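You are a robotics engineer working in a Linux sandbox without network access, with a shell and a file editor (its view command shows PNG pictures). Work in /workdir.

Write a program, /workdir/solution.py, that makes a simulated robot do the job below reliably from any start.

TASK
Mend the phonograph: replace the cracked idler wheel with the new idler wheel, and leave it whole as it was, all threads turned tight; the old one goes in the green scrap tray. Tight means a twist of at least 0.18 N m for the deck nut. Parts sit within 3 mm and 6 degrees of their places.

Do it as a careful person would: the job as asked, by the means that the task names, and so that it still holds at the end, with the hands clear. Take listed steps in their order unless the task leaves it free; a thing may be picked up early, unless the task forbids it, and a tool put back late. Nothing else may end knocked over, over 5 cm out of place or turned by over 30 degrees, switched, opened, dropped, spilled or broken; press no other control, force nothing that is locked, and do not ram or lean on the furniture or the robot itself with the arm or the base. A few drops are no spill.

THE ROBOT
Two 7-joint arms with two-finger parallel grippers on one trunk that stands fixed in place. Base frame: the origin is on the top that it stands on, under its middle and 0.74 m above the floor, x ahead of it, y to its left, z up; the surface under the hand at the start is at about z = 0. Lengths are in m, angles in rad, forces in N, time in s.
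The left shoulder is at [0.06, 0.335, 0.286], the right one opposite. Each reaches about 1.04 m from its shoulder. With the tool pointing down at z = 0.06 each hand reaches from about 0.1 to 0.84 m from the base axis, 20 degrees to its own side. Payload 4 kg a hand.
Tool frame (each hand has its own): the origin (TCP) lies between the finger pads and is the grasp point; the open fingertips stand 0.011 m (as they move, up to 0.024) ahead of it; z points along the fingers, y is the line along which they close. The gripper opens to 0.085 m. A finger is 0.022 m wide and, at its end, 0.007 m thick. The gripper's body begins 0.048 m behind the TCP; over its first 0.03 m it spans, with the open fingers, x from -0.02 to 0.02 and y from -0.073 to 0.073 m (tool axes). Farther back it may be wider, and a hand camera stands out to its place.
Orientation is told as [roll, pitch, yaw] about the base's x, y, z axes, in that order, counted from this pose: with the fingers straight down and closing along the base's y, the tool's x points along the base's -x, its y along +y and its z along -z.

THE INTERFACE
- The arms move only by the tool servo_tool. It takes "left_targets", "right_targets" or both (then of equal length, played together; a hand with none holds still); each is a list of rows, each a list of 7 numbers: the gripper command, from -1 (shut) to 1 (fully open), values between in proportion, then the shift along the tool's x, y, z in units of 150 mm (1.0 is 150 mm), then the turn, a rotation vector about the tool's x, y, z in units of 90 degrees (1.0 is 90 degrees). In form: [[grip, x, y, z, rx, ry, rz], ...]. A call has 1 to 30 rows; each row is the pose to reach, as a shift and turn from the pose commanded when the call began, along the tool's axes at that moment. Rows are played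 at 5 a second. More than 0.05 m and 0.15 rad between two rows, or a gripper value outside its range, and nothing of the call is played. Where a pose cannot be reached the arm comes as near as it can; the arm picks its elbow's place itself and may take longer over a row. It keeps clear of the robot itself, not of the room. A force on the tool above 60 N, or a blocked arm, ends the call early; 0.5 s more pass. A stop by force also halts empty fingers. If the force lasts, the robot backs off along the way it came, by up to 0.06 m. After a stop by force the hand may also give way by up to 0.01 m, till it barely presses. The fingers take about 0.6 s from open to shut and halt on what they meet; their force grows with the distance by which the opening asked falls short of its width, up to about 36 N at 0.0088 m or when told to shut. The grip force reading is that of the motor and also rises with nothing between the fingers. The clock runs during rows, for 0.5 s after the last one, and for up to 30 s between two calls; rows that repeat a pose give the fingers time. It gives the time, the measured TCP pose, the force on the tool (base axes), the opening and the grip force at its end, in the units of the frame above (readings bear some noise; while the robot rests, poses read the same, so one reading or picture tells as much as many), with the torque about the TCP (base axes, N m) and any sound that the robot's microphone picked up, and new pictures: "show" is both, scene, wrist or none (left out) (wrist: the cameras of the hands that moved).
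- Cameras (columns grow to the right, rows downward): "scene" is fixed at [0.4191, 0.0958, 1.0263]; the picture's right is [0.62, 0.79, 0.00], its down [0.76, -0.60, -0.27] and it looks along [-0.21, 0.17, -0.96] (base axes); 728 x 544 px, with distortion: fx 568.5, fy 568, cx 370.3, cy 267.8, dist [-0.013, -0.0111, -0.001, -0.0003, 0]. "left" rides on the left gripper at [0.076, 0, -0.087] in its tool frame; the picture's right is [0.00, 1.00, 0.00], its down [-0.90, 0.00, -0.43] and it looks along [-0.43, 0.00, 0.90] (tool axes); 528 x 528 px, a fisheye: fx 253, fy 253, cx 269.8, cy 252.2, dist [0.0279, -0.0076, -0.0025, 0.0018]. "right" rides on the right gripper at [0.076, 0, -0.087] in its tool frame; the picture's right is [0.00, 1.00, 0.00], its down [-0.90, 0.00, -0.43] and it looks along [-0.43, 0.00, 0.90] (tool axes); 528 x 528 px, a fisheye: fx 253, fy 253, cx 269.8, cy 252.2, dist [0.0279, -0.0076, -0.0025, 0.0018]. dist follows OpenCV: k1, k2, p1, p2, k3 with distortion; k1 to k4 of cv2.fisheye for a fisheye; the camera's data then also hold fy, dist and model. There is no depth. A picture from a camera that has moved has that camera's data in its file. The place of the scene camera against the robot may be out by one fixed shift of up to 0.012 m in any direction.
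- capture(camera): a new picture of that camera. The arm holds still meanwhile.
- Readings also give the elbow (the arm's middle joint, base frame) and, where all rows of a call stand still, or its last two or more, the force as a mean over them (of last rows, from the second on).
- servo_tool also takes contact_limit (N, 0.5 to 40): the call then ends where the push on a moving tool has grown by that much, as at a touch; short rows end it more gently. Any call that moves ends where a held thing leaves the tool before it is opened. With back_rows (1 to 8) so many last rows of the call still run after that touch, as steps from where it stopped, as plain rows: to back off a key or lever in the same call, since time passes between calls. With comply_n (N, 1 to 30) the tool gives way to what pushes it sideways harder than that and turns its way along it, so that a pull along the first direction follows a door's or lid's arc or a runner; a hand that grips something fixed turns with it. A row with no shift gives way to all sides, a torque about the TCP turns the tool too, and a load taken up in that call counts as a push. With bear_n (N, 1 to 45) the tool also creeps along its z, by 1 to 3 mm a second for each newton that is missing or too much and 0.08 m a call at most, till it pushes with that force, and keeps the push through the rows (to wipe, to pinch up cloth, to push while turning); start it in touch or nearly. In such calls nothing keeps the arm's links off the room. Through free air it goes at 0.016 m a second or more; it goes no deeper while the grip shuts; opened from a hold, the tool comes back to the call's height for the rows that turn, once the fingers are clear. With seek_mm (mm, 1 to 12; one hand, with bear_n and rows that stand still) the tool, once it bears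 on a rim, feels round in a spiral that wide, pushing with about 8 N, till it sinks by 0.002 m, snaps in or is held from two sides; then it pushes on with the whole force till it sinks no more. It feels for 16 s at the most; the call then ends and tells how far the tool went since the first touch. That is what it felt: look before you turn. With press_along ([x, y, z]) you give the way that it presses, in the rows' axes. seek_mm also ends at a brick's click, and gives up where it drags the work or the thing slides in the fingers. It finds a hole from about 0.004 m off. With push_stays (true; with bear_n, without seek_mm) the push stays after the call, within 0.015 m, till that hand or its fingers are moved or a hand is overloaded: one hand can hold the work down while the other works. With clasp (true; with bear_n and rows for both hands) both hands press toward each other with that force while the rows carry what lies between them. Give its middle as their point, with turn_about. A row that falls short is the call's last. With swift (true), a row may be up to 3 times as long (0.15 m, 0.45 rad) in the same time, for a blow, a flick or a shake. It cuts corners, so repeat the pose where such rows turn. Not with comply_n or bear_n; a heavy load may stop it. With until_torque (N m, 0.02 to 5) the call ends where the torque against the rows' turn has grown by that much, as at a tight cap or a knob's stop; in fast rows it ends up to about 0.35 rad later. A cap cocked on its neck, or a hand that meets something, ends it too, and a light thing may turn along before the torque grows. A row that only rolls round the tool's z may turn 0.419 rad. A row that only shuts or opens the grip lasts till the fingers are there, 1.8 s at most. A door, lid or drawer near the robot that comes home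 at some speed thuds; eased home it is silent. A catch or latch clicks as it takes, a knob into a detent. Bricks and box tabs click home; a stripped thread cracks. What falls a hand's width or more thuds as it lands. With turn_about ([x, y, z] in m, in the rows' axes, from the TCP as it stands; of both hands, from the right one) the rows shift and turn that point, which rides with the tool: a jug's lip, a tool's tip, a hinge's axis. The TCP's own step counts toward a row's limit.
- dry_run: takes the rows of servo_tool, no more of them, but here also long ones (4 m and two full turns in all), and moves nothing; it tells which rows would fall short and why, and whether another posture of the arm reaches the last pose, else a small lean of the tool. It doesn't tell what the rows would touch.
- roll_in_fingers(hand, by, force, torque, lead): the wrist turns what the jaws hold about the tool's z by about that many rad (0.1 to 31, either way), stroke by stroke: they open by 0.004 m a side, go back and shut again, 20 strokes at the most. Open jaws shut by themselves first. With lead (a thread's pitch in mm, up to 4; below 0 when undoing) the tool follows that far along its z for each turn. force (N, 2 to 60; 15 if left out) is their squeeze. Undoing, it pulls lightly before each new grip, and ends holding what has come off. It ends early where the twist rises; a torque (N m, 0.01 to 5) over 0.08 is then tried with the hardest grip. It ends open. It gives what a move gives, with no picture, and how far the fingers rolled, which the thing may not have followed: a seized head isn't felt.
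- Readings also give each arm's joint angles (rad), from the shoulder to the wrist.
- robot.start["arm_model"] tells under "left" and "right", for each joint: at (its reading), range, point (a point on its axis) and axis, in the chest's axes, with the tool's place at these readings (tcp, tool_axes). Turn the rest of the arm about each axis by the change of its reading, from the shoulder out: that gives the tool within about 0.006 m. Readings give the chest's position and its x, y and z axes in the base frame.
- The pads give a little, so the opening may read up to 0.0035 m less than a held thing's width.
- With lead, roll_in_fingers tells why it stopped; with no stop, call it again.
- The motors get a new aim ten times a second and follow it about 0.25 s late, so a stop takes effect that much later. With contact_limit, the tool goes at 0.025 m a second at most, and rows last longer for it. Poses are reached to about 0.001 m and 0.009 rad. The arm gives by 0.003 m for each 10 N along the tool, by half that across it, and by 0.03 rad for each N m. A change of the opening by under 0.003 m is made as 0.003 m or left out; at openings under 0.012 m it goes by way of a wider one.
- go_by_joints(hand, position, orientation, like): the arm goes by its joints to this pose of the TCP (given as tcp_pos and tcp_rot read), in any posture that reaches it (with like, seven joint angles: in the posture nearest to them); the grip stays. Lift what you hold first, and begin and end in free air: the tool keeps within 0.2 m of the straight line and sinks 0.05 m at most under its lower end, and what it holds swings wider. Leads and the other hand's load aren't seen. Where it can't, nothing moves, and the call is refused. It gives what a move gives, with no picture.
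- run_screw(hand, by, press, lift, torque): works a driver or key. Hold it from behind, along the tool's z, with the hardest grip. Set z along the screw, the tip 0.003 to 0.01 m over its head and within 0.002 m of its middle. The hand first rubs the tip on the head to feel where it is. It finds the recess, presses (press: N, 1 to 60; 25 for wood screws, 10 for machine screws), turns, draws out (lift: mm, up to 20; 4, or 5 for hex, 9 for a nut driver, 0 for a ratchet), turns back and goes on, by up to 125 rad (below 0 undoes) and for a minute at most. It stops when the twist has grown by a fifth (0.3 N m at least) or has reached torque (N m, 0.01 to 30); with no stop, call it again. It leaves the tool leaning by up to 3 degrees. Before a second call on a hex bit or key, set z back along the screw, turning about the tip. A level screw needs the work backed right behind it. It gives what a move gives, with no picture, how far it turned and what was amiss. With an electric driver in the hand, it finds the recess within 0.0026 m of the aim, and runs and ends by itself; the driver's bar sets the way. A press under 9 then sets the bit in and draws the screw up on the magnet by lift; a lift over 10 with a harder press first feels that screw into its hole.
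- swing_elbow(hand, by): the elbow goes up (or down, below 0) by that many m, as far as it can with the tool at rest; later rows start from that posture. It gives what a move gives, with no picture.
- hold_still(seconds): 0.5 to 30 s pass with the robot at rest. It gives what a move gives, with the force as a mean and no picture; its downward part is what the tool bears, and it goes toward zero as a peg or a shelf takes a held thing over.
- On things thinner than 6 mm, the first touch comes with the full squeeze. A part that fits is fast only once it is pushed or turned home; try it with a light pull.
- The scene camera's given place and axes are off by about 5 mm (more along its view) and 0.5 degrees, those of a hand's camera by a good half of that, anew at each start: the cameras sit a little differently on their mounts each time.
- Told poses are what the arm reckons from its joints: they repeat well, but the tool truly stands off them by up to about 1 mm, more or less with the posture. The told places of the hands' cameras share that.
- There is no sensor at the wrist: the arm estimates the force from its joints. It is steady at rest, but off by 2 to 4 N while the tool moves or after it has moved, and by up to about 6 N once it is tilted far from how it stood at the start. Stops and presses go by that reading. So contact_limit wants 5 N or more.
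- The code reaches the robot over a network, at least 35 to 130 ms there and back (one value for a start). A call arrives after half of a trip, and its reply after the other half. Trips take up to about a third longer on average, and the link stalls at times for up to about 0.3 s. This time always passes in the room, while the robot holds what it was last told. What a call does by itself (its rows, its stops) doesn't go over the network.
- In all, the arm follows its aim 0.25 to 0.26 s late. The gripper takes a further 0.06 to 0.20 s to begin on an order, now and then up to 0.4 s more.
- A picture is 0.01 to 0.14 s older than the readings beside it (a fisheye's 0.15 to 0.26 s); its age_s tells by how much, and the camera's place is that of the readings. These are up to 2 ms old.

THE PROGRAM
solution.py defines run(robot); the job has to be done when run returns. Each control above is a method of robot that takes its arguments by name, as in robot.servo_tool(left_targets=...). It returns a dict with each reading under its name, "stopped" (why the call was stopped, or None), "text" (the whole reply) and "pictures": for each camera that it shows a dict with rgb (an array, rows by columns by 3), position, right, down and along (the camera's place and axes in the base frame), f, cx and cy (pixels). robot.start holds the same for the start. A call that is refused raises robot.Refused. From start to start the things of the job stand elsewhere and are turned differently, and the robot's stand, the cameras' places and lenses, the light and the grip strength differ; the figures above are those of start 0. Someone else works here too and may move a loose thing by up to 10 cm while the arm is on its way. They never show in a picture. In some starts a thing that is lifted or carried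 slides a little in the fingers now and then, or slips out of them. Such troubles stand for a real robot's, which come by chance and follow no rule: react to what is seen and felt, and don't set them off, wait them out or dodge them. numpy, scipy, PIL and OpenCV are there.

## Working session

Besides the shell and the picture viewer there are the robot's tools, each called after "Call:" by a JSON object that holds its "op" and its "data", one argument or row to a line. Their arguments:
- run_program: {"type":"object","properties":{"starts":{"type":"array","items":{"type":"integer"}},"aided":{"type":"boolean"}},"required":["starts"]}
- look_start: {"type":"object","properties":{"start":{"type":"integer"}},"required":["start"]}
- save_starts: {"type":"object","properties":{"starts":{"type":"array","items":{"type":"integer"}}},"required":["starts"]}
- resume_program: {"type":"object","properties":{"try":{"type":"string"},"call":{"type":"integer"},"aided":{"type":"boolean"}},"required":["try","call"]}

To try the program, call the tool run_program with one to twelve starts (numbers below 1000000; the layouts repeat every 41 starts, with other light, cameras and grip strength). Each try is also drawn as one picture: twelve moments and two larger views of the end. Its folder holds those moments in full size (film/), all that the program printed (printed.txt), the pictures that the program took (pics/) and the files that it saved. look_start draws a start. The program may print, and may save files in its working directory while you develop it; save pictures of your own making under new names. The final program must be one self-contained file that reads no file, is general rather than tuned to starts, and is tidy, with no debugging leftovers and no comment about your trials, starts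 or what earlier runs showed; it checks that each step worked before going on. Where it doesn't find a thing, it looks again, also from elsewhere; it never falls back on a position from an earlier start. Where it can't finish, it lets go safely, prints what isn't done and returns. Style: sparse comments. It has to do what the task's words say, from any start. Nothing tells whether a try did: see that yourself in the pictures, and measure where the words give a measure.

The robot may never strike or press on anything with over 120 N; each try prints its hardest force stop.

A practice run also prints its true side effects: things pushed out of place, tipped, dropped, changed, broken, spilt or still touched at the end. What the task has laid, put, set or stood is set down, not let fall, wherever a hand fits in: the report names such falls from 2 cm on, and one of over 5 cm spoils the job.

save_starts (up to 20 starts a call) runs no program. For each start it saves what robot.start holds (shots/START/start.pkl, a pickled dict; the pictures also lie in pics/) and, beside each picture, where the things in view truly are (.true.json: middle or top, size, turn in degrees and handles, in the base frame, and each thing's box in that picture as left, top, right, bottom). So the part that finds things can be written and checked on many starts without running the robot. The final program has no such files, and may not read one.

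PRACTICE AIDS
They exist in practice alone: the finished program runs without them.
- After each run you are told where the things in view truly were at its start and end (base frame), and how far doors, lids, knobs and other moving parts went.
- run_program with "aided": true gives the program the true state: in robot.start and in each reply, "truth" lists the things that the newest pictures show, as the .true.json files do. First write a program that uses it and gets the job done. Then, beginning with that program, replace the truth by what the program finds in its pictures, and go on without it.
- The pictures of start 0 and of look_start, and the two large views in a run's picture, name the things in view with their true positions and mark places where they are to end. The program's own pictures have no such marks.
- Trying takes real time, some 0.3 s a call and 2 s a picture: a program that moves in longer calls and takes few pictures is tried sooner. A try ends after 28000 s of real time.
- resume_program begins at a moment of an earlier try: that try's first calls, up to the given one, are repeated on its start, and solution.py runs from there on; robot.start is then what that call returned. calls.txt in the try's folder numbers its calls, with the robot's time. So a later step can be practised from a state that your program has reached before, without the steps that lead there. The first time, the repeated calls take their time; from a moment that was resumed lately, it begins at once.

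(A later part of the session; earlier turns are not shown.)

```bash
cd /workdir && cat src/i_job* | tail -n +421; cat dev/locs.py; cat dev/x_drop.py; cat dev/wrap.py
```

```text
            arm.feel_round()
            if rest + 0.002 < height() < part.entry - 0.002:
                lower()
        for angle in DECK_TURNS if part.is_plate else ():
            if down < height() < STUD_HEIGHT + 0.005:
                arm.shift((STUD_HEIGHT + 0.003 - height()) * UP, 0.004)
                arm.twirl(self.foot, plan.lean, wrap(stance(arm.aim[1])[0] - plan.turn - seat[3] - angle))
                lower()
        if height() < down:
            return True
        arm.shift((part.entry + 0.008 - height()) * UP, 0.004)
        return False

    def press_home(self, part, foot, lean):
        """Pushes on the part's top with the shut fingertips till it snaps."""
        arm = self.arm
        rot = arm.aim[1]
        arm.grip(0.0)
        tip = [-0.011 * np.sign(lean), 0, fingertip(0.0)]
        arm.settle(foot + (part.height + 0.004) * UP - rot @ tip, rot)
        arm.shift(-0.012 * UP, 0.002, contact_limit=TOUCH)
        touch = arm.pose
        for _ in range(12):
            if arm.heard("snap") or arm.force[2] > HARDEST_PUSH or arm.pose[0][2] < touch[0][2] - 0.004:
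                break
            arm.shift(-0.003 * UP, 0.001, rest=1)
        arm.play(line(arm.aim, (touch[0] + 0.012 * UP, rot), 0.006))
        if not arm.heard("snap"):
            raise Mishap(f"the {part.name} does not snap home")

    def screw_down(self, nut, lean, low, high):
        """Runs the nut down in quick strokes, and tries to tighten it whenever the twist rises."""
        arm = self.arm
        turns, thread_turns = 0.0, THREAD / PITCH
        while turns < thread_turns + 2.5:
            angle, push = high - low, 0.0008 * (turns < 1.4)
            arm.opening = 0.0
            free = arm.twirl(self.foot, lean, angle, min(PITCH * angle / (2 * np.pi), nut.undone) + push,
                             until_torque=0.25 if turns > thread_turns - 1.4 else 0.45)
            if abs(arm.width - nut.width) > 0.003 or not (free or "torque" in arm.stopped):
                raise Mishap(f"the {nut.name} does not turn")
            if not free:
                angle = angle / 2 + wrap(high - stance(arm.pose[1])[0] - angle / 2)
            turns += angle / (2 * np.pi)
            nut.undone = max(THREAD - PITCH * turns, 0.0)
            arm.opening = nut.width + 0.009
            arm.twirl(self.foot, lean, -angle, -push)
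            if not free or turns > thread_turns + 0.4:
                arm.settle(*grasp_pose(nut, self.bench.pose_of(nut), high, lean))
                tight, angle = self.tighten(lean, min(high - low, 0.9))
                if tight and nut.undone > 1.2 * PITCH:
                    raise Mishap(f"the {nut.name} jams on its thread")
                if tight:
                    nut.undone = 0.0
                    return
                turns += angle / (2 * np.pi)
                arm.opening = nut.width + 0.009
                arm.twirl(self.foot, lean, -angle)
        nut.undone = THREAD
        raise Mishap(f"the {nut.name} does not take its thread")

    def tighten(self, lean, most):
        """Turns in small steps till the shut fingers ride up the nut's corners, which takes about 0.4 N m."""
        arm = self.arm
        arm.grip(0.0)
        narrowest, angle = arm.width, 0.0
        while angle < most and arm.width < narrowest + 0.00065:
            arm.twirl(self.foot, lean, 0.07)
            narrowest, angle = min(narrowest, arm.width), angle + 0.07
        return arm.width >= narrowest + 0.00065, angle

    def rescue(self, part, plan):
        """Stands a fallen part on the table; it has to be looked at afterwards."""
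        held, (pos, rot), foot, load = plan.pinch
        self.go((pos + LOOK_HEIGHT * UP, rot), held.opening)
        part.lost = np.array([*pos + rot @ foot, stance(rot)[0] - plan.turn])
        self.sink(held, pos, rot, 0.025, 0.003)
        self.lift(held, LOOK_HEIGHT)
        part.pose = part.lie = None
        self.held, self.foot, self.load, self.origin = held, foot, load, None
        self.check_grip()
        self.set_down(held, plan)
        part.lost = held.pose

    def bring(self, name, goal):
        """Brings a part to its seat, the tray or the table, trying anew after a mishap."""
        bench, part, plan = self.bench, self.bench.parts[name], None
        for _ in range(14):
            try:
                if part.lost is not None:
                    self.search(part)
                plan = None if part.lie else choose(bench, part, goal, self.arm.hand)
                if plan is None and not part.seated:
                    plan = plan_rescue(bench, part, self.arm.hand)
                if plan is None:
                    break
                self.use(plan.hand)
                if plan.pinch:
                    self.rescue(part, plan)
                    continue
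                self.preview(part, plan)
                self.take(part, plan)
                if plan.goal == "seat":
                    self.fit(part, plan)
                else:
                    self.set_down(part, plan)
                if plan.goal == goal:
                    return
            except Mishap as mishap:
                print(f"Trying again: {mishap}.")
                part.failed.append(self.heading)
                self.recover(part, plan)
        raise Trouble(f"the {name} could not be brought to the {goal}")

    def preview(self, part, plan):
        """Looks at the case beforehand if the part will hide it."""
        if plan.goal == "seat" and part.is_large:
            pos, rot = grasp_pose(part, plan.target, plan.target[3] + plan.turn, plan.lean)
            self.go((pos + 0.07 * UP, rot), FULL_OPENING)
            self.sight_case(self.arm.look())

    def recover(self, part, plan):
        """Ends with the hand empty and raised; a part that it had held has to be sought."""
        arm, held = self.arm, self.held
        for margin in (0.025, None, 0.012, 0.012):
            if self.is_holding():
                twist = twist_for(arm.hand, arm.pose[0], stance(arm.pose[1])[0])
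                berth = find_berth(self.bench, held, arm.hand, plan.lean, plan.turn, twist, margin=margin) if margin else self.origin
                if berth is not None:
                    with suppress(Mishap):
                        self.set_down(held, Plan(arm.hand, plan.lean, plan.turn, berth, "table"))
        if self.is_holding():
            raise Trouble(f"there is no place for the {part.name}")
        if held is not None:
            part.lost = np.array([*self.foot_now(), stance(arm.pose[1])[0] - plan.turn])
        self.held = None
        arm.grip(min(arm.width + 0.012, FULL_OPENING))
        arm.shift(0.025 * UP, 0.012)

    def withdraw(self):
        """Takes the hand away; if it still holds a part, it lowers that onto whatever lies below first."""
        arm = self.arm
        if self.held is not None:
            arm.shift(-(self.foot_now()[2] + 0.005) * UP, 0.004, contact_limit=TOUCH)
            self.let_go()
        if arm is not None:
            self.go(arm.ready, min(arm.width, FULL_OPENING))


def run(robot):
    job = Job(robot)
    steps = [(name, "table") for name in STRIP_ORDER] + [("old wheel", "tray"), ("new wheel", "seat")]
    steps += [(name, "seat") for name in reversed(STRIP_ORDER)]
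    try:
        job.prepare()
        while steps:
            job.bring(*steps[0])
            steps.pop(0)
    except (Trouble, robot.Refused) as trouble:
        print(f"Stopped: {trouble}. Not done:", ", ".join(f"{name} to the {goal}" for name, goal in steps))
    try:
        job.withdraw()
    except (Trouble, robot.Refused) as trouble:
        print(f"The hand could not be taken away: {trouble}.")
exec(open('/workdir/dev/lib.py').read())
import re,os
def locs(*pats):
    out=[]
    for f in sorted(sum((glob.glob(f'/workdir/runs/{p}/log.txt') for p in pats),[])):
        for l in open(f):
            if l.startswith('## LOC'):
                c=eval(l[7:l.index(' =>')]); c['run']=f.split('/')[-2]; c['res']=l[l.index(' =>')+4:].strip(); c['centre']=None
                for n in c['ns']:
                    d=pickle.load(open(f"/workdir/runs/{c['run']}/v{n:03d}.pkl",'rb')); st=d['state']; b=Bench(); b.case=st['case']
                    others=[]
                    for k,(s,p,u) in st['parts'].items():
                        b.parts[k].seated,b.parts[k].pose,b.parts[k].undone=s,p,u
                        if k!=c['name'] and TN[k]==TN[c['name']] and b.pose_of(b.parts[k]) is not None: others.append(b.pose_of(b.parts[k]))
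                    for t in d['truth'] or []:
                        if TN[c['name']] in t['name'] and 'centre' in t and 'goal' not in t['name'] and all(np.linalg.norm(np.array(t['centre'][:2])-o[:2])>0.01 for o in others):
                            c['centre'],c['tilt']=np.array(t['centre']),t['tilt']
                out.append(c)
    return out
def draw(v,part,g,p):
    big=part.is_large; r,k=(150,1) if big else (37,4)
    im=crop(v,p,r,k); c=np.round(v.project(p)).astype(int)
    if g is not None:
        pts,_=showing(part,(v.camera()[0]-g[2])@g[3])
        for q in v.project(g[2]+pts@g[3].T): cv2.circle(im,tuple(np.round((q-c+r+0.5)*k).astype(int).tolist()),1,(0,0,255),-1)
    return cv2.resize(im,(296,296))
def job(a):
    i,c=a
    b=rbench(c['run'],c['ns'][0]); part=b.parts[c['name']]; part.seated,part.pose=False,None
    vs=[rv(c['run'],n) for n in c['ns']]; p=c['centre']; t=time.time()
    r=locate(b,part,vs,np.array(c['around']),c['reach']); gs=[(g[0],0,*g[1:]) for g in DBG['guesses']]; r=r if r and r[0][0]>(5 if c['reach']<0.1 else 1) else None
    inside=p is not None and abs(p[:2]-c['around'][:2]).max()<c['reach']
    if p is None: p=np.array([9,9,9.]); c['tilt']=-1
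    s=f"{i} {c['run'][1:3]}_{c['run'][9:]} {c['name']:12s} R{c['reach']} tilt {c['tilt']:3d} sus {[k for k,q in enumerate(DBG['sus']) if np.linalg.norm(q-p)<0.02]} t {time.time()-t:.0f}"
    if not gs: s+=' NONE' if inside else ' none'
    for k,g in enumerate(gs[:3]):
        mid=g[2]+part.height/2*g[3][:,2]; tl=np.degrees(np.arccos(np.clip(g[3][2,2],-1,1)))
        if k==0: s+=(' NONE' if inside else ' none') if r is None else ' ok  ' if np.linalg.norm(mid-p)<0.005 and min(abs(tl-c['tilt']),abs(180-tl-c['tilt'])+99*('ring' not in part.name))<(3 if part.is_large else 12) else ' near' if np.linalg.norm(mid-p)<0.02 else ' BAD '
        s+=f" | {g[0]:.1f} t{tl:.0f} e{((mid-p)*1e3).round(0).astype(int).tolist() if np.linalg.norm(mid-p)<0.03 else 'far'}"
    print(s,flush=True)
    ims=[draw(v,part,gs[0] if gs else None,p if p[0]<5 else gs[0][2] if gs else np.array(c['around'][:3])) for v in vs]
    return ims+[0*ims[0]]*(4-len(ims))
def old():
    g={'__name__':'x'}; exec(open('/workdir/dev/fell.py').read(),g); out=[]
    for c in g['cases']('025_*'):
        p=g['tcentre'](c); out+=[dict(c,centre=p,around=(p+d).tolist(),reach=R) for d,R in(([0.03,-0.04,0],0.2),([0.003,-0.002,0],0.04))]
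    return out
if __name__=='__main__':
    cs=list(enumerate(old() if sys.argv[1]=='old' else locs(*sys.argv[1].split(','))))
    if len(sys.argv)>2: cs=[cs[int(k)] for k in sys.argv[2:]]
    cv2.setNumThreads(1)
    import multiprocessing as mp
    with mp.get_context('fork').Pool(2) as P: ims=sum(P.map(job,cs,1),[])
    save('locs',tile(ims[:24],4))

# ---- induced drops (practice only)
_D = dict(armed=False, rng=None, left=DROPS, k=0)
def _after_take(r, job, part, plan):
    if _D['rng'] is None: _D['rng'] = np.random.default_rng(int(abs(job.robot.start['left_joint angles'][0]) * 1e4 + job.robot.start['pictures']['scene']['rgb'].sum()) + SEED)
    _D['armed'] = _D['left'] > 0 and _D['rng'].random() < CHANCE.get(part.name, CHANCE['*']) and not part.__dict__.get('dropped') == plan.goal
    if _D['armed']: part.dropped = plan.goal
_hook(Job, 'take', _after_take)
_play = Arm.play
def _play_drop(self, poses, **o):
    job = _S['job']
    if _D['armed'] and job.held is not None and self is job.arm and len(poses) > 4:
        _D['armed'] = False; _D['left'] -= 1; rng = _D['rng']
        k = 0 if rng.random() < 0.15 else int(rng.integers(1, min(len(poses) - 3, 13)))
        (pos, rot), rows = self.aim, []
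        for i, self.aim in enumerate(poses[:k + 2]):
            rows.append([2 * (job.held.width + 0.012) / FULL_OPENING - 1 if i >= k else -1, *(self.aim[0] - pos) @ rot / 0.15, *Rotation.from_matrix(rot.T @ self.aim[1]).as_rotvec() / (np.pi / 2)])
        self.note(self.robot.servo_tool(**{f"{self.hand}_targets": np.array(rows).tolist()}))
        self.aim = self.pose; _play(self, [self.aim]); self.stopped = 'the held thing left the tool'
        _log('## DROP', job.held.name, 'row', k, 'of', len(poses)); _print('DROP', job.held.name, end='; ')
        return False
    return _play(self, poses, **o)
Arm.play = _play_drop


# ================= DEV ONLY =================
import pickle as _pk, sys as _sys, traceback as _tb, time as _tm
np.set_printoptions(precision=2, suppress=True, linewidth=200)
_LOG = open('log.txt', 'w'); _S = dict(t=0, n=0, truth=[], job=None, ev=[])
def _log(*a): _LOG.write(' '.join(str(x) for x in a) + '\n'); _LOG.flush()
def _ctx():
    f, names = _sys._getframe(2), []
    while f:
        if isinstance(f.f_locals.get('self'), (Job, Arm)) and f.f_code.co_name not in ('play', 'bring', 'inner'): names.append(f.f_code.co_name)
        f = f.f_back
    return '/'.join(names[::-1])
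_NAMES = {'spindle cap': 'spindle cap', 'adaptor ring': 'singles adaptor ring', 'platter': 'turntable platter', 'rear nut': 'deck nut', 'front nut': 'deck nut', 'deck plate': 'deck plate', 'keeper cap': 'keeper', 'old wheel': 'cracked idler', 'new wheel': 'new idler'}
def _true(part, near):
    c = [t for t in _S['truth'] or [] if _NAMES[part.name] in t['name'] and 'centre' in t and 'goal' not in t['name']]
    if not c: return None
    t = min(c, key=lambda t: np.linalg.norm(np.array(t['centre'][:2]) - near[:2]))
    return np.array([*t['centre'][:2], t['foot_top_z'][0], np.radians(t['yaw'])]), t['tilt']
def _cmp(part, pose):
    t = None if pose is None else _true(part, pose)
    return '' if t is None else f"est-true {((pose - t[0])[:3] * 1e3).round(1)} yaw {np.degrees(wrap(pose[3] - t[0][3])):.1f} tilt {t[1]}"
class _Proxy:
    def __init__(s, r): s._r = r; s.start = r.start; s.Refused = r.Refused
    def __getattr__(s, name):
        def inner(**kw):
            ctx = _ctx()
            try: r = getattr(s._r, name)(**kw)
            except s.Refused as e:
                _log('REFUSED', name, ctx, e); raise
            _S['n'] += 1; _S['t'] = r.get('time_s', _S['t'])
            if name == 'capture':
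                if kw['camera'] == 'scene': _log(_S['n'], _S['t'], 'scene'); _pk.dump(None, open(f"v{_S['n']:03d}.pkl", 'wb')); return r
                _S['truth'] = r.get('truth'); job = _S['job']; arm = job.arms.get(kw['camera']); pic = r['pictures'][kw['camera']]
                st = dict(case=job.bench.case, tray=job.bench.tray, leaflet=job.bench.leaflet, parts={n: (p.seated, p.pose, p.undone) for n, p in job.bench.parts.items()}, held=job.held and job.held.name, foot=job.foot)
                _pk.dump({**pic, 'rgb': None, 'truth': r.get('truth'), 'pose': arm.pose, 'width': arm.width, 'mount': arm.mount, 'state': st, 'ctx': ctx, 'hand': arm.hand, 'n': _S['n']}, open(f"v{_S['n']:03d}.pkl", 'wb'))
                _log(_S['n'], _S['t'], ctx); return r
            h = kw.get('hand') or ('left' if 'left_targets' in kw else 'right')
            ex = [l for l in r['text'].split('\n') if not l.startswith(('time_s', 'left', 'right', 'chest', 'stops so far', 'truth'))]
            _log(_S['n'], _S['t'], ctx, h[0], len(kw.get(h + '_targets', [])), r[h + '_tcp_pos'], r[h + '_tcp_rot'], 'F', r[h + '_ft_force'], 'Tz', r[h + '_wrist_torque'][2], 'w', r[h + '_grip_width'], 'gf', r[h + '_grasp_force'], 'q3,7', r[h + '_joint angles'][2], r[h + '_joint angles'][6], ' | '.join(ex)[:230])
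            return r
        return inner
def _hook(owner, name, after):
    old = getattr(owner, name) if isinstance(owner, type) else owner[name]
    def inner(*a, **k):
        r = old(*a, **k); after(r, *a, **k); return r
    if isinstance(owner, type): setattr(owner, name, inner)
    else: owner[name] = inner
_G = globals()
_hook(Job, '__init__', lambda r, job, robot: _S.update(job=job))
_hook(Arm, 'look', lambda v, *a: setattr(v, 'n', _S['n']))
def _loc_log(r, bench, part, views, around, reach):
    sc = r[0][0] if r else 0; r = r[0][1:] if sc > 1 else None
    t = _true(part, around if r is None else r[0]); s = 'NONE'
    if r is not None:
        s = f"tilt {np.degrees(np.arccos(r[1][2, 2].clip(-1, 1))):.0f} err {'' if t is None else ((r[0] + part.height / 2 * r[1][:, 2] - t[0][:3])[:2] * 1e3).round(0)}"
    _log('## LOC', repr(dict(name=part.name, ns=[v.n for v in views], around=np.round(around, 4).tolist(), reach=reach, true=t and t[0].round(4).tolist(), tilt=t and t[1])), '=>', s, [(round(float(g[0]), 1), round(np.degrees(np.arccos(g[2][2, 2].clip(-1, 1))))) for g in globals().get('DBG', {}).get('guesses', [])[:3]])
    if reach < 0.1 or r is None: _print(f"   {part.name}: {sc:.0f} {s} true z {t and round(t[0][2], 3)} tilt {t and t[1]}")
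_hook(_G, 'locate', _loc_log)
_hook(_G, 'on_pin', lambda r, b, p, vs: r and (_log('## ONPIN', p.name, [v.n for v in vs], _true(p, b.seat_of(p))), _print('   on pin')))
_hook(_G, 'plan_rescue', lambda r, b, p, a: _log('## RESCUE', p.name, r and (r.hand, round(r.pinch[0].width, 3), r.pinch[0].slack, 'L', round(np.degrees(stance(r.pinch[1][1])[1])), round(np.degrees(r.lean)), r.target)))
_hook(_G, 'choose', lambda r, b, p, g, *a: r and _log('## PLAN', p.name, g, '->', r.goal, r.hand, 'lean', round(np.degrees(r.lean)), 'turn', round(np.degrees(r.turn)), r.target))
_hook(_G, 'fit_part', lambda r, p, v, pose, *a: _log('   fit', p.name, 'moved', ((r[0] - pose)[:3] * 1e3).round(1), round(np.degrees((r[0] - pose)[3]), 2), 'sup', round(float(r[1]), 2), _cmp(p, r[0])))
_hook(_G, 'fit_held', lambda r, p, v, pose: _log('   fit', p.name, 'moved', ((r[0] - pose)[:3] * 1e3).round(1), round(np.degrees((r[0] - pose)[3]), 2), 'sup', round(float(r[1]), 2), _cmp(p, r[0])))
_hook(_G, 'refine', lambda r, v, e, pose, *a, **k: len(e) > 200 and not (len(a) and a[0][2]) and _log('   refine', len(v), 'moved', ((r[0] - pose)[:3] * 1e3).round(1), round(np.degrees((r[0] - pose)[3]), 2), 'sup', round(r[2], 2), ('mount', (r[1] * 1e3).round(1)) if len(v) > 1 else ''))
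_hook(_G, 'sweep', lambda r, v, p, c, reach, step, *a: _log('   sweep', p[0][0], len(v), reach, step, r[0], round(float(r[1]), 2)))
def _grip_log(r, job, part, view, plan):
    ex = np.array([*job.foot_now(), 0]); _log('   held', _cmp(part, ex), 'toolx', job.arm.pose[1][:2, 0])
_hook(Job, 'sight_grip', _grip_log)
def _seat_log(r, job, part, seat, plan):
    t = _true(job.bench.parts['deck plate' if part.seat[2] > 0.056 else 'new wheel'], seat)
    _log('   on pin', part.name, 'foot-seat', ((job.foot_now() - seat[:3]) * 1e3).round(1), 'case-true', '' if t is None or part.seat[2] < 0.056 else ((job.bench.case - t[0])[:2] * 1e3).round(1))
_hook(Job, 'thread_on', _seat_log)
_hook(Bench, 'chart', lambda r, b, v: _pk.dump((b.map_centre, b.room, b.doubt, b.bins, b.leaflet), open('map.pkl', 'wb')))
_hook(Job, 'bring', lambda r, job, n, g: _log('## DONE', n, g, _S['t']))
_print = print
def print(*a): _log('!!', *a); _print(f"[{_S['n']}]", *a)
_run = run
def run(robot):
    try: _run(_Proxy(robot))
    except Exception: _log(_tb.format_exc()); _print(_tb.format_exc()[-900:])
    _print('end', _S['t'], 's', _S['n'], 'calls, cpu', round(_tm.process_time()))
```

```bash
cd /workdir && cat src/a_head.py src/d_things.py; sed -n 1,400p src/c_vision.py | grep -n "def \|class " 
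```

```text
"""Replaces the idler wheel of a phonograph: strips it, swaps the wheel and builds it up again."""
from contextlib import contextmanager, nullcontext, suppress
from dataclasses import dataclass, field, replace
from functools import cache
from itertools import islice, product

import cv2
import numpy as np
from scipy import ndimage
from scipy.optimize import least_squares
from scipy.spatial.transform import Rotation

UP = np.array([0.0, 0.0, 1.0])
FLIP = np.diag([-1.0, 1.0, -1.0])
HANDS = ("left", "right")
OTHER = {"left": "right", "right": "left"}


class Trouble(Exception):
    """A step that cannot be done."""


class Mishap(Trouble):
    """A step that went wrong and is worth another try."""


def wrap(angle):
    return (angle + np.pi) % (2 * np.pi) - np.pi


def ramp(value, low, high):
    return np.clip((value - low) / (high - low), 0, 1)


def turn(axis, angle):
    angle = np.asarray(angle, float)
    c, s = np.cos(angle), np.sin(angle)
    i, j = (axis + 1) % 3, (axis + 2) % 3
    m = np.zeros(angle.shape + (3, 3))
    m[..., axis, axis] = 1
    m[..., i, i], m[..., i, j], m[..., j, i], m[..., j, j] = c, -s, s, c
    return m


def carry(pose, points):
    """Takes points from the frame of a pose [x, y, z, yaw] to the base frame."""
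    return pose[:3] + np.asarray(points, float) @ turn(2, pose[3]).T


def lattice(*axes):
    return np.stack(np.meshgrid(*axes, indexing="ij"), -1).reshape(-1, len(axes))


def hoop(radius, z, count=12):
    angle = np.arange(count) * 2 * np.pi / count
    return np.stack([radius * np.cos(angle), radius * np.sin(angle), np.full(count, z)], 1)


def frame(half_x, half_y, z, count=5):
    share = np.linspace(-0.85, 0.85, count)
    return np.vstack([lattice(share * half_x, [-half_y, half_y], [z]), lattice([-half_x, half_x], share * half_y, [z])])


# ---------------------------------------------------------------- the things
# The case's frame lies on the table under the spindle, with x toward the tonearm.

HIDDEN = np.nan
ORIGIN = np.zeros(4)
ALL_YAWS = np.radians(np.arange(-180, 180, 4))
STUDS = [(-0.087, 0.077), (0.087, -0.077)]
PIN = (0.053, 0.0)
CASE_FLOOR, TRAY_FLOOR = 0.021, 0.004
PITCH, THREAD = 0.001, 0.006
STUD_HEIGHT = 0.0165


def sheet(across, up):
    """Points on the leaflet's sloping page; up runs from 0 at its foot to 1 at its top."""
    return np.array([[x, -0.0965 + 0.16 * s, round(0.265 * s, 3)] for x, s in lattice(across, up)])


CASE_PATTERN = [
    ("red", lattice([0.113, 0.12, 0.153], np.linspace(-0.09, 0.09, 7), [0.055])),
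    ("plain", lattice(np.linspace(-0.085, 0.075, 5), np.linspace(-0.075, 0.075, 4), [0.06])),
    ("not plain", frame(0.116, 0.106, 0.06)),
    ("not red", lattice([0.175], np.linspace(-0.09, 0.09, 5), [0.0])),
]
TRAY_PATTERN = [("green", frame(0.044, 0.044, 0.02)), ("not green", frame(0.058, 0.058, 0.02))]
LEAFLET_PATTERN = [
    ("pale", sheet([-0.2, 0.2], [0.04, 0.25, 0.5, 0.75, 0.96])),
    ("plain", sheet(np.linspace(-0.18, 0.18, 7), [0.04, 0.96])),
    ("not wood", sheet(np.linspace(-0.16, 0.16, 5), [0.25, 0.5, 0.75])),
    ("not plain", sheet(np.linspace(-0.18, 0.18, 5), [-0.05, 1.06])),
    *(("wood", sheet([side], [0.1, 0.25, 0.5, 0.75, 0.96])) for side in (-0.23, 0.23)),
]
CASE_OUTSIDE = rectangle((-0.11, 0.16), (-0.1, 0.1), 0.0, 0.053, REDDER)
CASE_INSIDE = rectangle((-0.0986, 0.0986), (-0.0888, 0.0888), 0.055, 0.0212, LIGHTER)


@dataclass(eq=False)
class Shape:
    """A part as it may show from any side."""
    drums: list             # radius, from height, to height
    marks: list             # circles on its faces: radius, height, 1 if they face up and -1 if down
    landmark: tuple         # radius and height of something round that gives it away
    tone: str
    rests: tuple = (0.0,)   # the tilts at which it can lie on a level top
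    topple: float = 0.0     # let go at up to this tilt, it falls upright


@dataclass(eq=False)
class Part:
    name: str
    shape: Shape
    seat: tuple             # its foot in the case's frame
    radius: float
    slab: float             # height of its widest piece
    height: float
    width: float            # across the place where it is gripped
    hold: float             # the fingertips above its foot
    entry: float            # height above the seat at which it meets its pin
    edges: np.ndarray       # those that show where it lies loose
    seated_edges: np.ndarray
    pattern: list
    fastening: str = "none"
    half: tuple = (0.0, 0.0)
    sides: int = 24         # flats of the place where it is gripped
    slack: float = 0.014    # by which the fingers open wider than that
    pose: np.ndarray = None
    seated: bool = True
    lie: tuple = None       # its foot and axes, if it is not upright
    lost: np.ndarray = None  # its last known pose, if it has to be sought
    berth: np.ndarray = None
    undone: float = 0.0
    lifts_case: bool = False
    failed: list = field(default_factory=list)

    @property
    def is_plate(self):
        return self.half[0] > 0

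    @property
    def size(self):
        return max(self.radius, *self.half)

    @property
    def is_large(self):
        return self.size > 0.05

    @property
    def screwed_on(self):
        return self.seated and self.fastening == "thread"

    @property
    def opening(self):
        return self.width + self.slack

    @property
    def grip_turns(self):
        return (np.arange(self.sides) + 0.5) * 2 * np.pi / self.sides

    def outline(self):
        return frame(*self.half, 0.0, 9) * 1.04 if self.is_plate else hoop(self.radius, 0.0, 20)


def make_parts():
    none = np.zeros((0, 9))
    cap = circle(0.0144, 0.0, 0.0122, GREYER)
    ring = np.vstack([circle(0.019, 0.0, 0.016, YELLOWER), circle(0.0123, 0.016, 0.016, DARKER)])
    mat = circle(0.0808, 0.0158, 0.0158, DARKER)
    platter = np.vstack([mat, circle(0.0121, 0.034, 0.034, LIGHTER), circle(0.0038, 0.034, 0.034, DARKER)])
    nut = np.vstack([circle(0.0123, 0.0048, 0.015, YELLOWER), circle(0.0031, 0.015, 0.015, DARKER)])
    plate = rectangle((-0.105, 0.105), (-0.095, 0.095), 0.0, 0.004, LIGHTER)
    deck = np.vstack([plate, circle(0.0046, 0.0175, 0.0175, DARKER)])
    keeper = np.vstack([circle(0.0078, 0.0097, 0.0097, ANY_STEP), circle(0.0079, 0.0, HIDDEN, ANY_STEP)])
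    disc = circle(0.0168, 0.0068, 0.0068, LIGHTER)
    hub = np.vstack([disc, circle(0.0078, 0.0068, 0.018, YELLOWER), circle(0.0032, 0.018, 0.018, DARKER)])

    def spot(tone, radius, z, clear):
        return [(tone, hoop(radius, z)), ("wood", hoop(clear, 0.0))]

    squat = 0.0, np.pi / 2, np.pi
    shapes = {
        "cap": Shape([(0.0144, 0, 0.0125)], [(0.0037, 0, -1)], (0.013, 0.007), "plain", squat, 0.6),
        "ring": Shape([(0.019, 0, 0.016)], [(0.0123, 0, -1), (0.0123, 0.016, 1)], (0.016, 0.008), "yellow", squat[:2], 0.6),
        "platter": Shape([(0.085, 0, 0.016), (0.0121, 0.016, 0.034)], [(0.0808, 0.016, 1), (0.0038, 0.034, 1)],
                         (0.0121, 0.034), "plain"),
        "nut": Shape([(0.0126, 0.0048, 0.015), (0.0067, 0, 0.0048)], [(0.0031, 0, -1), (0.0031, 0.015, 1)],
                     (0.0115, 0.009), "yellow", squat, 0.3),
        "deck": Shape([(0.018, 0.004, 0.0175)], [(0.0046, 0.0175, 1)], (0.0046, 0.0175), "pale"),
        "keeper": Shape([(0.0079, 0, 0.0097)], [(0.003, 0, -1)], (0.007, 0.005), "plain", squat, 0.5),
        "wheel": Shape([(0.0238, 0, 0.007), (0.0078, 0.007, 0.018)],
                       [(0.0168, 0.007, 1), (0.0078, 0.007, 1), (0.0032, 0.018, 1), *((r, 0, -1) for r in (0.0168, 0.0078, 0.0032))],
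                       (0.018, 0.005), "yellow", (0.0, 2.54, np.pi), 0.9),
    }
    wheel = dict(shape=shapes["wheel"], seat=(*PIN, 0.025), radius=0.024, slab=0.007, height=0.018, width=0.0156, hold=0.0095,
                 entry=0.0246, seated_edges=disc)
    parts = [
        Part("spindle cap", shapes["cap"], (0, 0, 0.096), 0.0145, 0.015, 0.015, 0.0284, 0.002, 0.0095, cap, none,
             spot("plain", 0.009, 0.008, 0.028), "snap"),
        Part("adaptor ring", shapes["ring"], (0, 0, 0.078), 0.019, 0.016, 0.016, 0.0373, 0.003, 0.018, ring,
             circle(0.019, 0.0, HIDDEN, YELLOWER), spot("yellow", 0.016, 0.016, 0.036), sides=12),
        Part("platter", shapes["platter"], (0, 0, 0.062), 0.085, 0.016, 0.034, 0.023, 0.018, 0.0435, platter, mat,
             spot("plain", 0.072, 0.016, 0.102), sides=8),
        *(Part(name, shapes["nut"], (*stud, 0.059), 0.013, 0.015, 0.015, 0.025, 0.003, 0.012, nut, nut,
               spot("yellow", 0.008, 0.012, 0.026), "thread") for name, stud in zip(("rear nut", "front nut"), STUDS)),
        Part("deck plate", shapes["deck"], (0, 0, 0.055), 0.0, 0.004, 0.018, 0.0352, 0.006, 0.0505, deck, plate,
             [("not wood", frame(0.097, 0.087, 0.004)), ("pale", hoop(0.05, 0.004)), ("wood", frame(0.114, 0.104, 0.004))],
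             half=(0.105, 0.095), sides=12),
        Part("keeper cap", shapes["keeper"], (*PIN, 0.0435), 0.008, 0.01, 0.01, 0.0158, 0.002, 0.006, keeper, none,
             spot("pale", 0.004, 0.009, 0.017), "snap"),
        Part("old wheel", edges=hub, **wheel,
             pattern=[("pale", hoop(0.013, 0.007)), ("yellow", hoop(0.005, 0.014)), ("not plain", hoop(0.021, 0.007))]),
        Part("new wheel", edges=np.vstack([hub, circle(0.0238, 0.0, 0.007, GREYER)]), seated=False, **wheel,
             pattern=[("dark", hoop(0.0205, 0.007)), ("pale", hoop(0.013, 0.007)), ("yellow", hoop(0.003, 0.012)),
                      ("wood", hoop(0.036, 0.0))]),
    ]
    return {part.name: part for part in parts}


6:def ridges(image):
14:class View:
17:    def __init__(self, picture, mount=None):
31:    def camera(self, mount=None):
36:    def project(self, points, mount=None):
54:    def hide(self, points, margin=4):
59:    def hide_hand(self, pos, rot, opening):
70:    def hide_arm(self, hand, joints):
79:    def read(image, pixels, order=cv2.INTER_LINEAR):
85:    def sees(self, pixels):
88:    def tone(self, name):
119:    def edge_at(self, pixels, normals, slack):
131:def top_view(views, tone, points, unseen):
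141:def floor_grid(centre, cells, step):
146:def sweep(views, pattern, centre, reach, step, yaws=(0.0,), allowed=None):
178:def circle(radius, near, far, step, centre=(0.0, 0.0)):
183:def rectangle(x_range, y_range, near, far, step):
192:def facing(view, edges, pose, mount=None):
206:def contrast(slopes, steps):
210:def snap(view, edges, pose, reach, step, turns=(0.0,)):
227:def match(view, edges, pose, mount, span):
244:def refine(views, edges, pose, pose_spread, mount_spread=None, spans=(3, 2, 1.5)):
251:    def unpack(values):
256:    def misses(full):
```

```bash
cd /workdir && (time OMP_NUM_THREADS=1 python dev/locs.py '028_*' | sort -n) 2>&1 | tail -30
```

```text
0 28_112 adaptor ring R0.2 tilt  -1 sus [] t 2 BAD  | 15.8 t0 efar | 9.7 t7 efar | 6.8 t0 efar
1 28_112 adaptor ring R0.04 tilt  -1 sus [] t 2 BAD  | 15.8 t0 efar | 13.5 t3 efar | 4.5 t14 efar
2 28_112 platter      R0.2 tilt  23 sus [0] t 4 ok   | 18.8 t23 e[2, 1, -1] | 18.7 t23 e[2, 1, 0] | 13.6 t20 e[3, 1, -1]
3 28_112 platter      R0.04 tilt  23 sus [0, 1, 3, 5, 8] t 3 ok   | 20.2 t23 e[2, 1, -1] | 19.3 t23 e[2, 1, -1] | 19.3 t23 e[2, 1, 0]
4 28_112 platter      R0.2 tilt   0 sus [0] t 4 ok   | 30.8 t0 e[1, 2, 0] | 24.9 t0 e[1, 2, 0] | 23.7 t1 e[2, 2, 0]
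5 28_112 platter      R0.04 tilt   0 sus [0, 1, 3, 5, 8] t 2 ok   | 29.9 t0 e[1, 2, 0] | 29.8 t0 e[1, 2, 0] | 29.8 t0 e[1, 2, 0]
6 28_112 deck plate   R0.2 tilt   3 sus [0] t 7 ok   | 28.1 t3 e[2, 0, 1] | 25.4 t3 e[2, 0, 1] | 0.8 t0 e[1, 0, 0]
7 28_112 deck plate   R0.04 tilt   3 sus [0] t 5 ok   | 28.3 t3 e[2, 0, 2] | 7.0 t6 e[2, -1, 0] | 2.2 t0 e[3, 0, 1]
8 28_112 deck plate   R0.2 tilt   0 sus [1] t 5 ok   | 57.9 t0 e[2, 2, 2] | 56.3 t0 e[2, 2, 2] | 55.3 t0 e[2, 2, 2]
9 28_112 deck plate   R0.04 tilt   0 sus [0, 1] t 4 ok   | 58.8 t0 e[2, 2, 2] | 58.5 t0 e[2, 1, 2] | 58.5 t0 e[2, 1, 2]
10 28_113 front nut    R0.2 tilt   0 sus [0] t 3 ok   | 18.8 t0 e[0, 1, -1] | 14.8 t5 e[0, 0, -1] | 10.0 t19 e[-1, 3, 0]
11 28_113 front nut    R0.04 tilt   0 sus [0, 1, 4, 5, 8] t 3 ok   | 15.8 t0 e[0, 0, 0] | 12.6 t0 e[0, 1, -1] | 12.4 t5 e[0, 0, 0]
12 28_114 rear nut     R0.2 tilt  90 sus [1] t 3 NONE | 0.2 t3 efar | 0.0 t129 efar | -0.0 t0 efar
13 28_114 rear nut     R0.2 tilt  90 sus [] t 3 BAD  | 2.2 t0 efar | 0.6 t42 efar | 0.0 t16 efar
14 28_114 rear nut     R0.2 tilt  90 sus [] t 3 none | 0.3 t0 efar | 0.2 t90 efar | 0.1 t156 efar
15 28_114 rear nut     R0.2 tilt  90 sus [] t 3 BAD  | 2.1 t53 efar | 1.3 t145 efar | 0.8 t49 efar
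16 28_114 rear nut     R0.2 tilt  90 sus [] t 3 none | 0.0 t0 efar | -0.0 t0 efar | -0.0 t0 efar
17 28_114 rear nut     R0.2 tilt  90 sus [0, 2, 8] t 3 near | 7.5 t90 e[-4, -2, 3] | 7.1 t90 e[-4, -2, 2] | 6.2 t90 e[-4, -2, 3]
18 28_114 rear nut     R0.2 tilt  90 sus [0, 3, 6] t 2 ok   | 4.0 t90 e[0, -1, 2] | 3.1 t33 e[-4, 3, -6] | 2.7 t31 e[-4, 2, -4]
19 28_115 spindle cap  R0.2 tilt   0 sus [0] t 3 ok   | 16.8 t0 e[0, 0, -2] | 14.4 t180 e[0, 0, -5] | 11.8 t2 e[0, 0, -2]
20 28_115 spindle cap  R0.04 tilt   0 sus [0, 1, 3, 4, 8] t 2 ok   | 17.4 t0 e[1, 0, -1] | 14.2 t0 e[1, -1, -1] | 14.0 t1 e[1, 0, -1]
21 28_115 keeper cap   R0.2 tilt   0 sus [1] t 3 ok   | 8.2 t0 e[0, 0, 0] | 7.4 t8 e[0, 0, 0] | 4.9 t28 e[-1, 0, 2]
22 28_115 keeper cap   R0.04 tilt   0 sus [0, 7] t 2 ok   | 10.0 t0 e[0, 0, 0] | 8.1 t3 e[0, 0, 0] | 6.1 t180 e[0, 0, 0]
23 28_115 rear nut     R0.2 tilt   0 sus [0, 1, 3, 5, 6, 8] t 2 ok   | 20.5 t0 e[0, -1, -1] | 20.4 t0 e[0, -1, -1] | 17.0 t3 e[0, 0, -1]
24 28_115 rear nut     R0.04 tilt   0 sus [0, 1, 2, 3, 4, 7] t 2 ok   | 19.2 t0 e[0, -1, -1] | 16.0 t0 e[0, 0, -1] | 16.0 t2 e[0, -1, -1]

real	0m42.005s
user	1m20.065s
sys	0m2.071s
```

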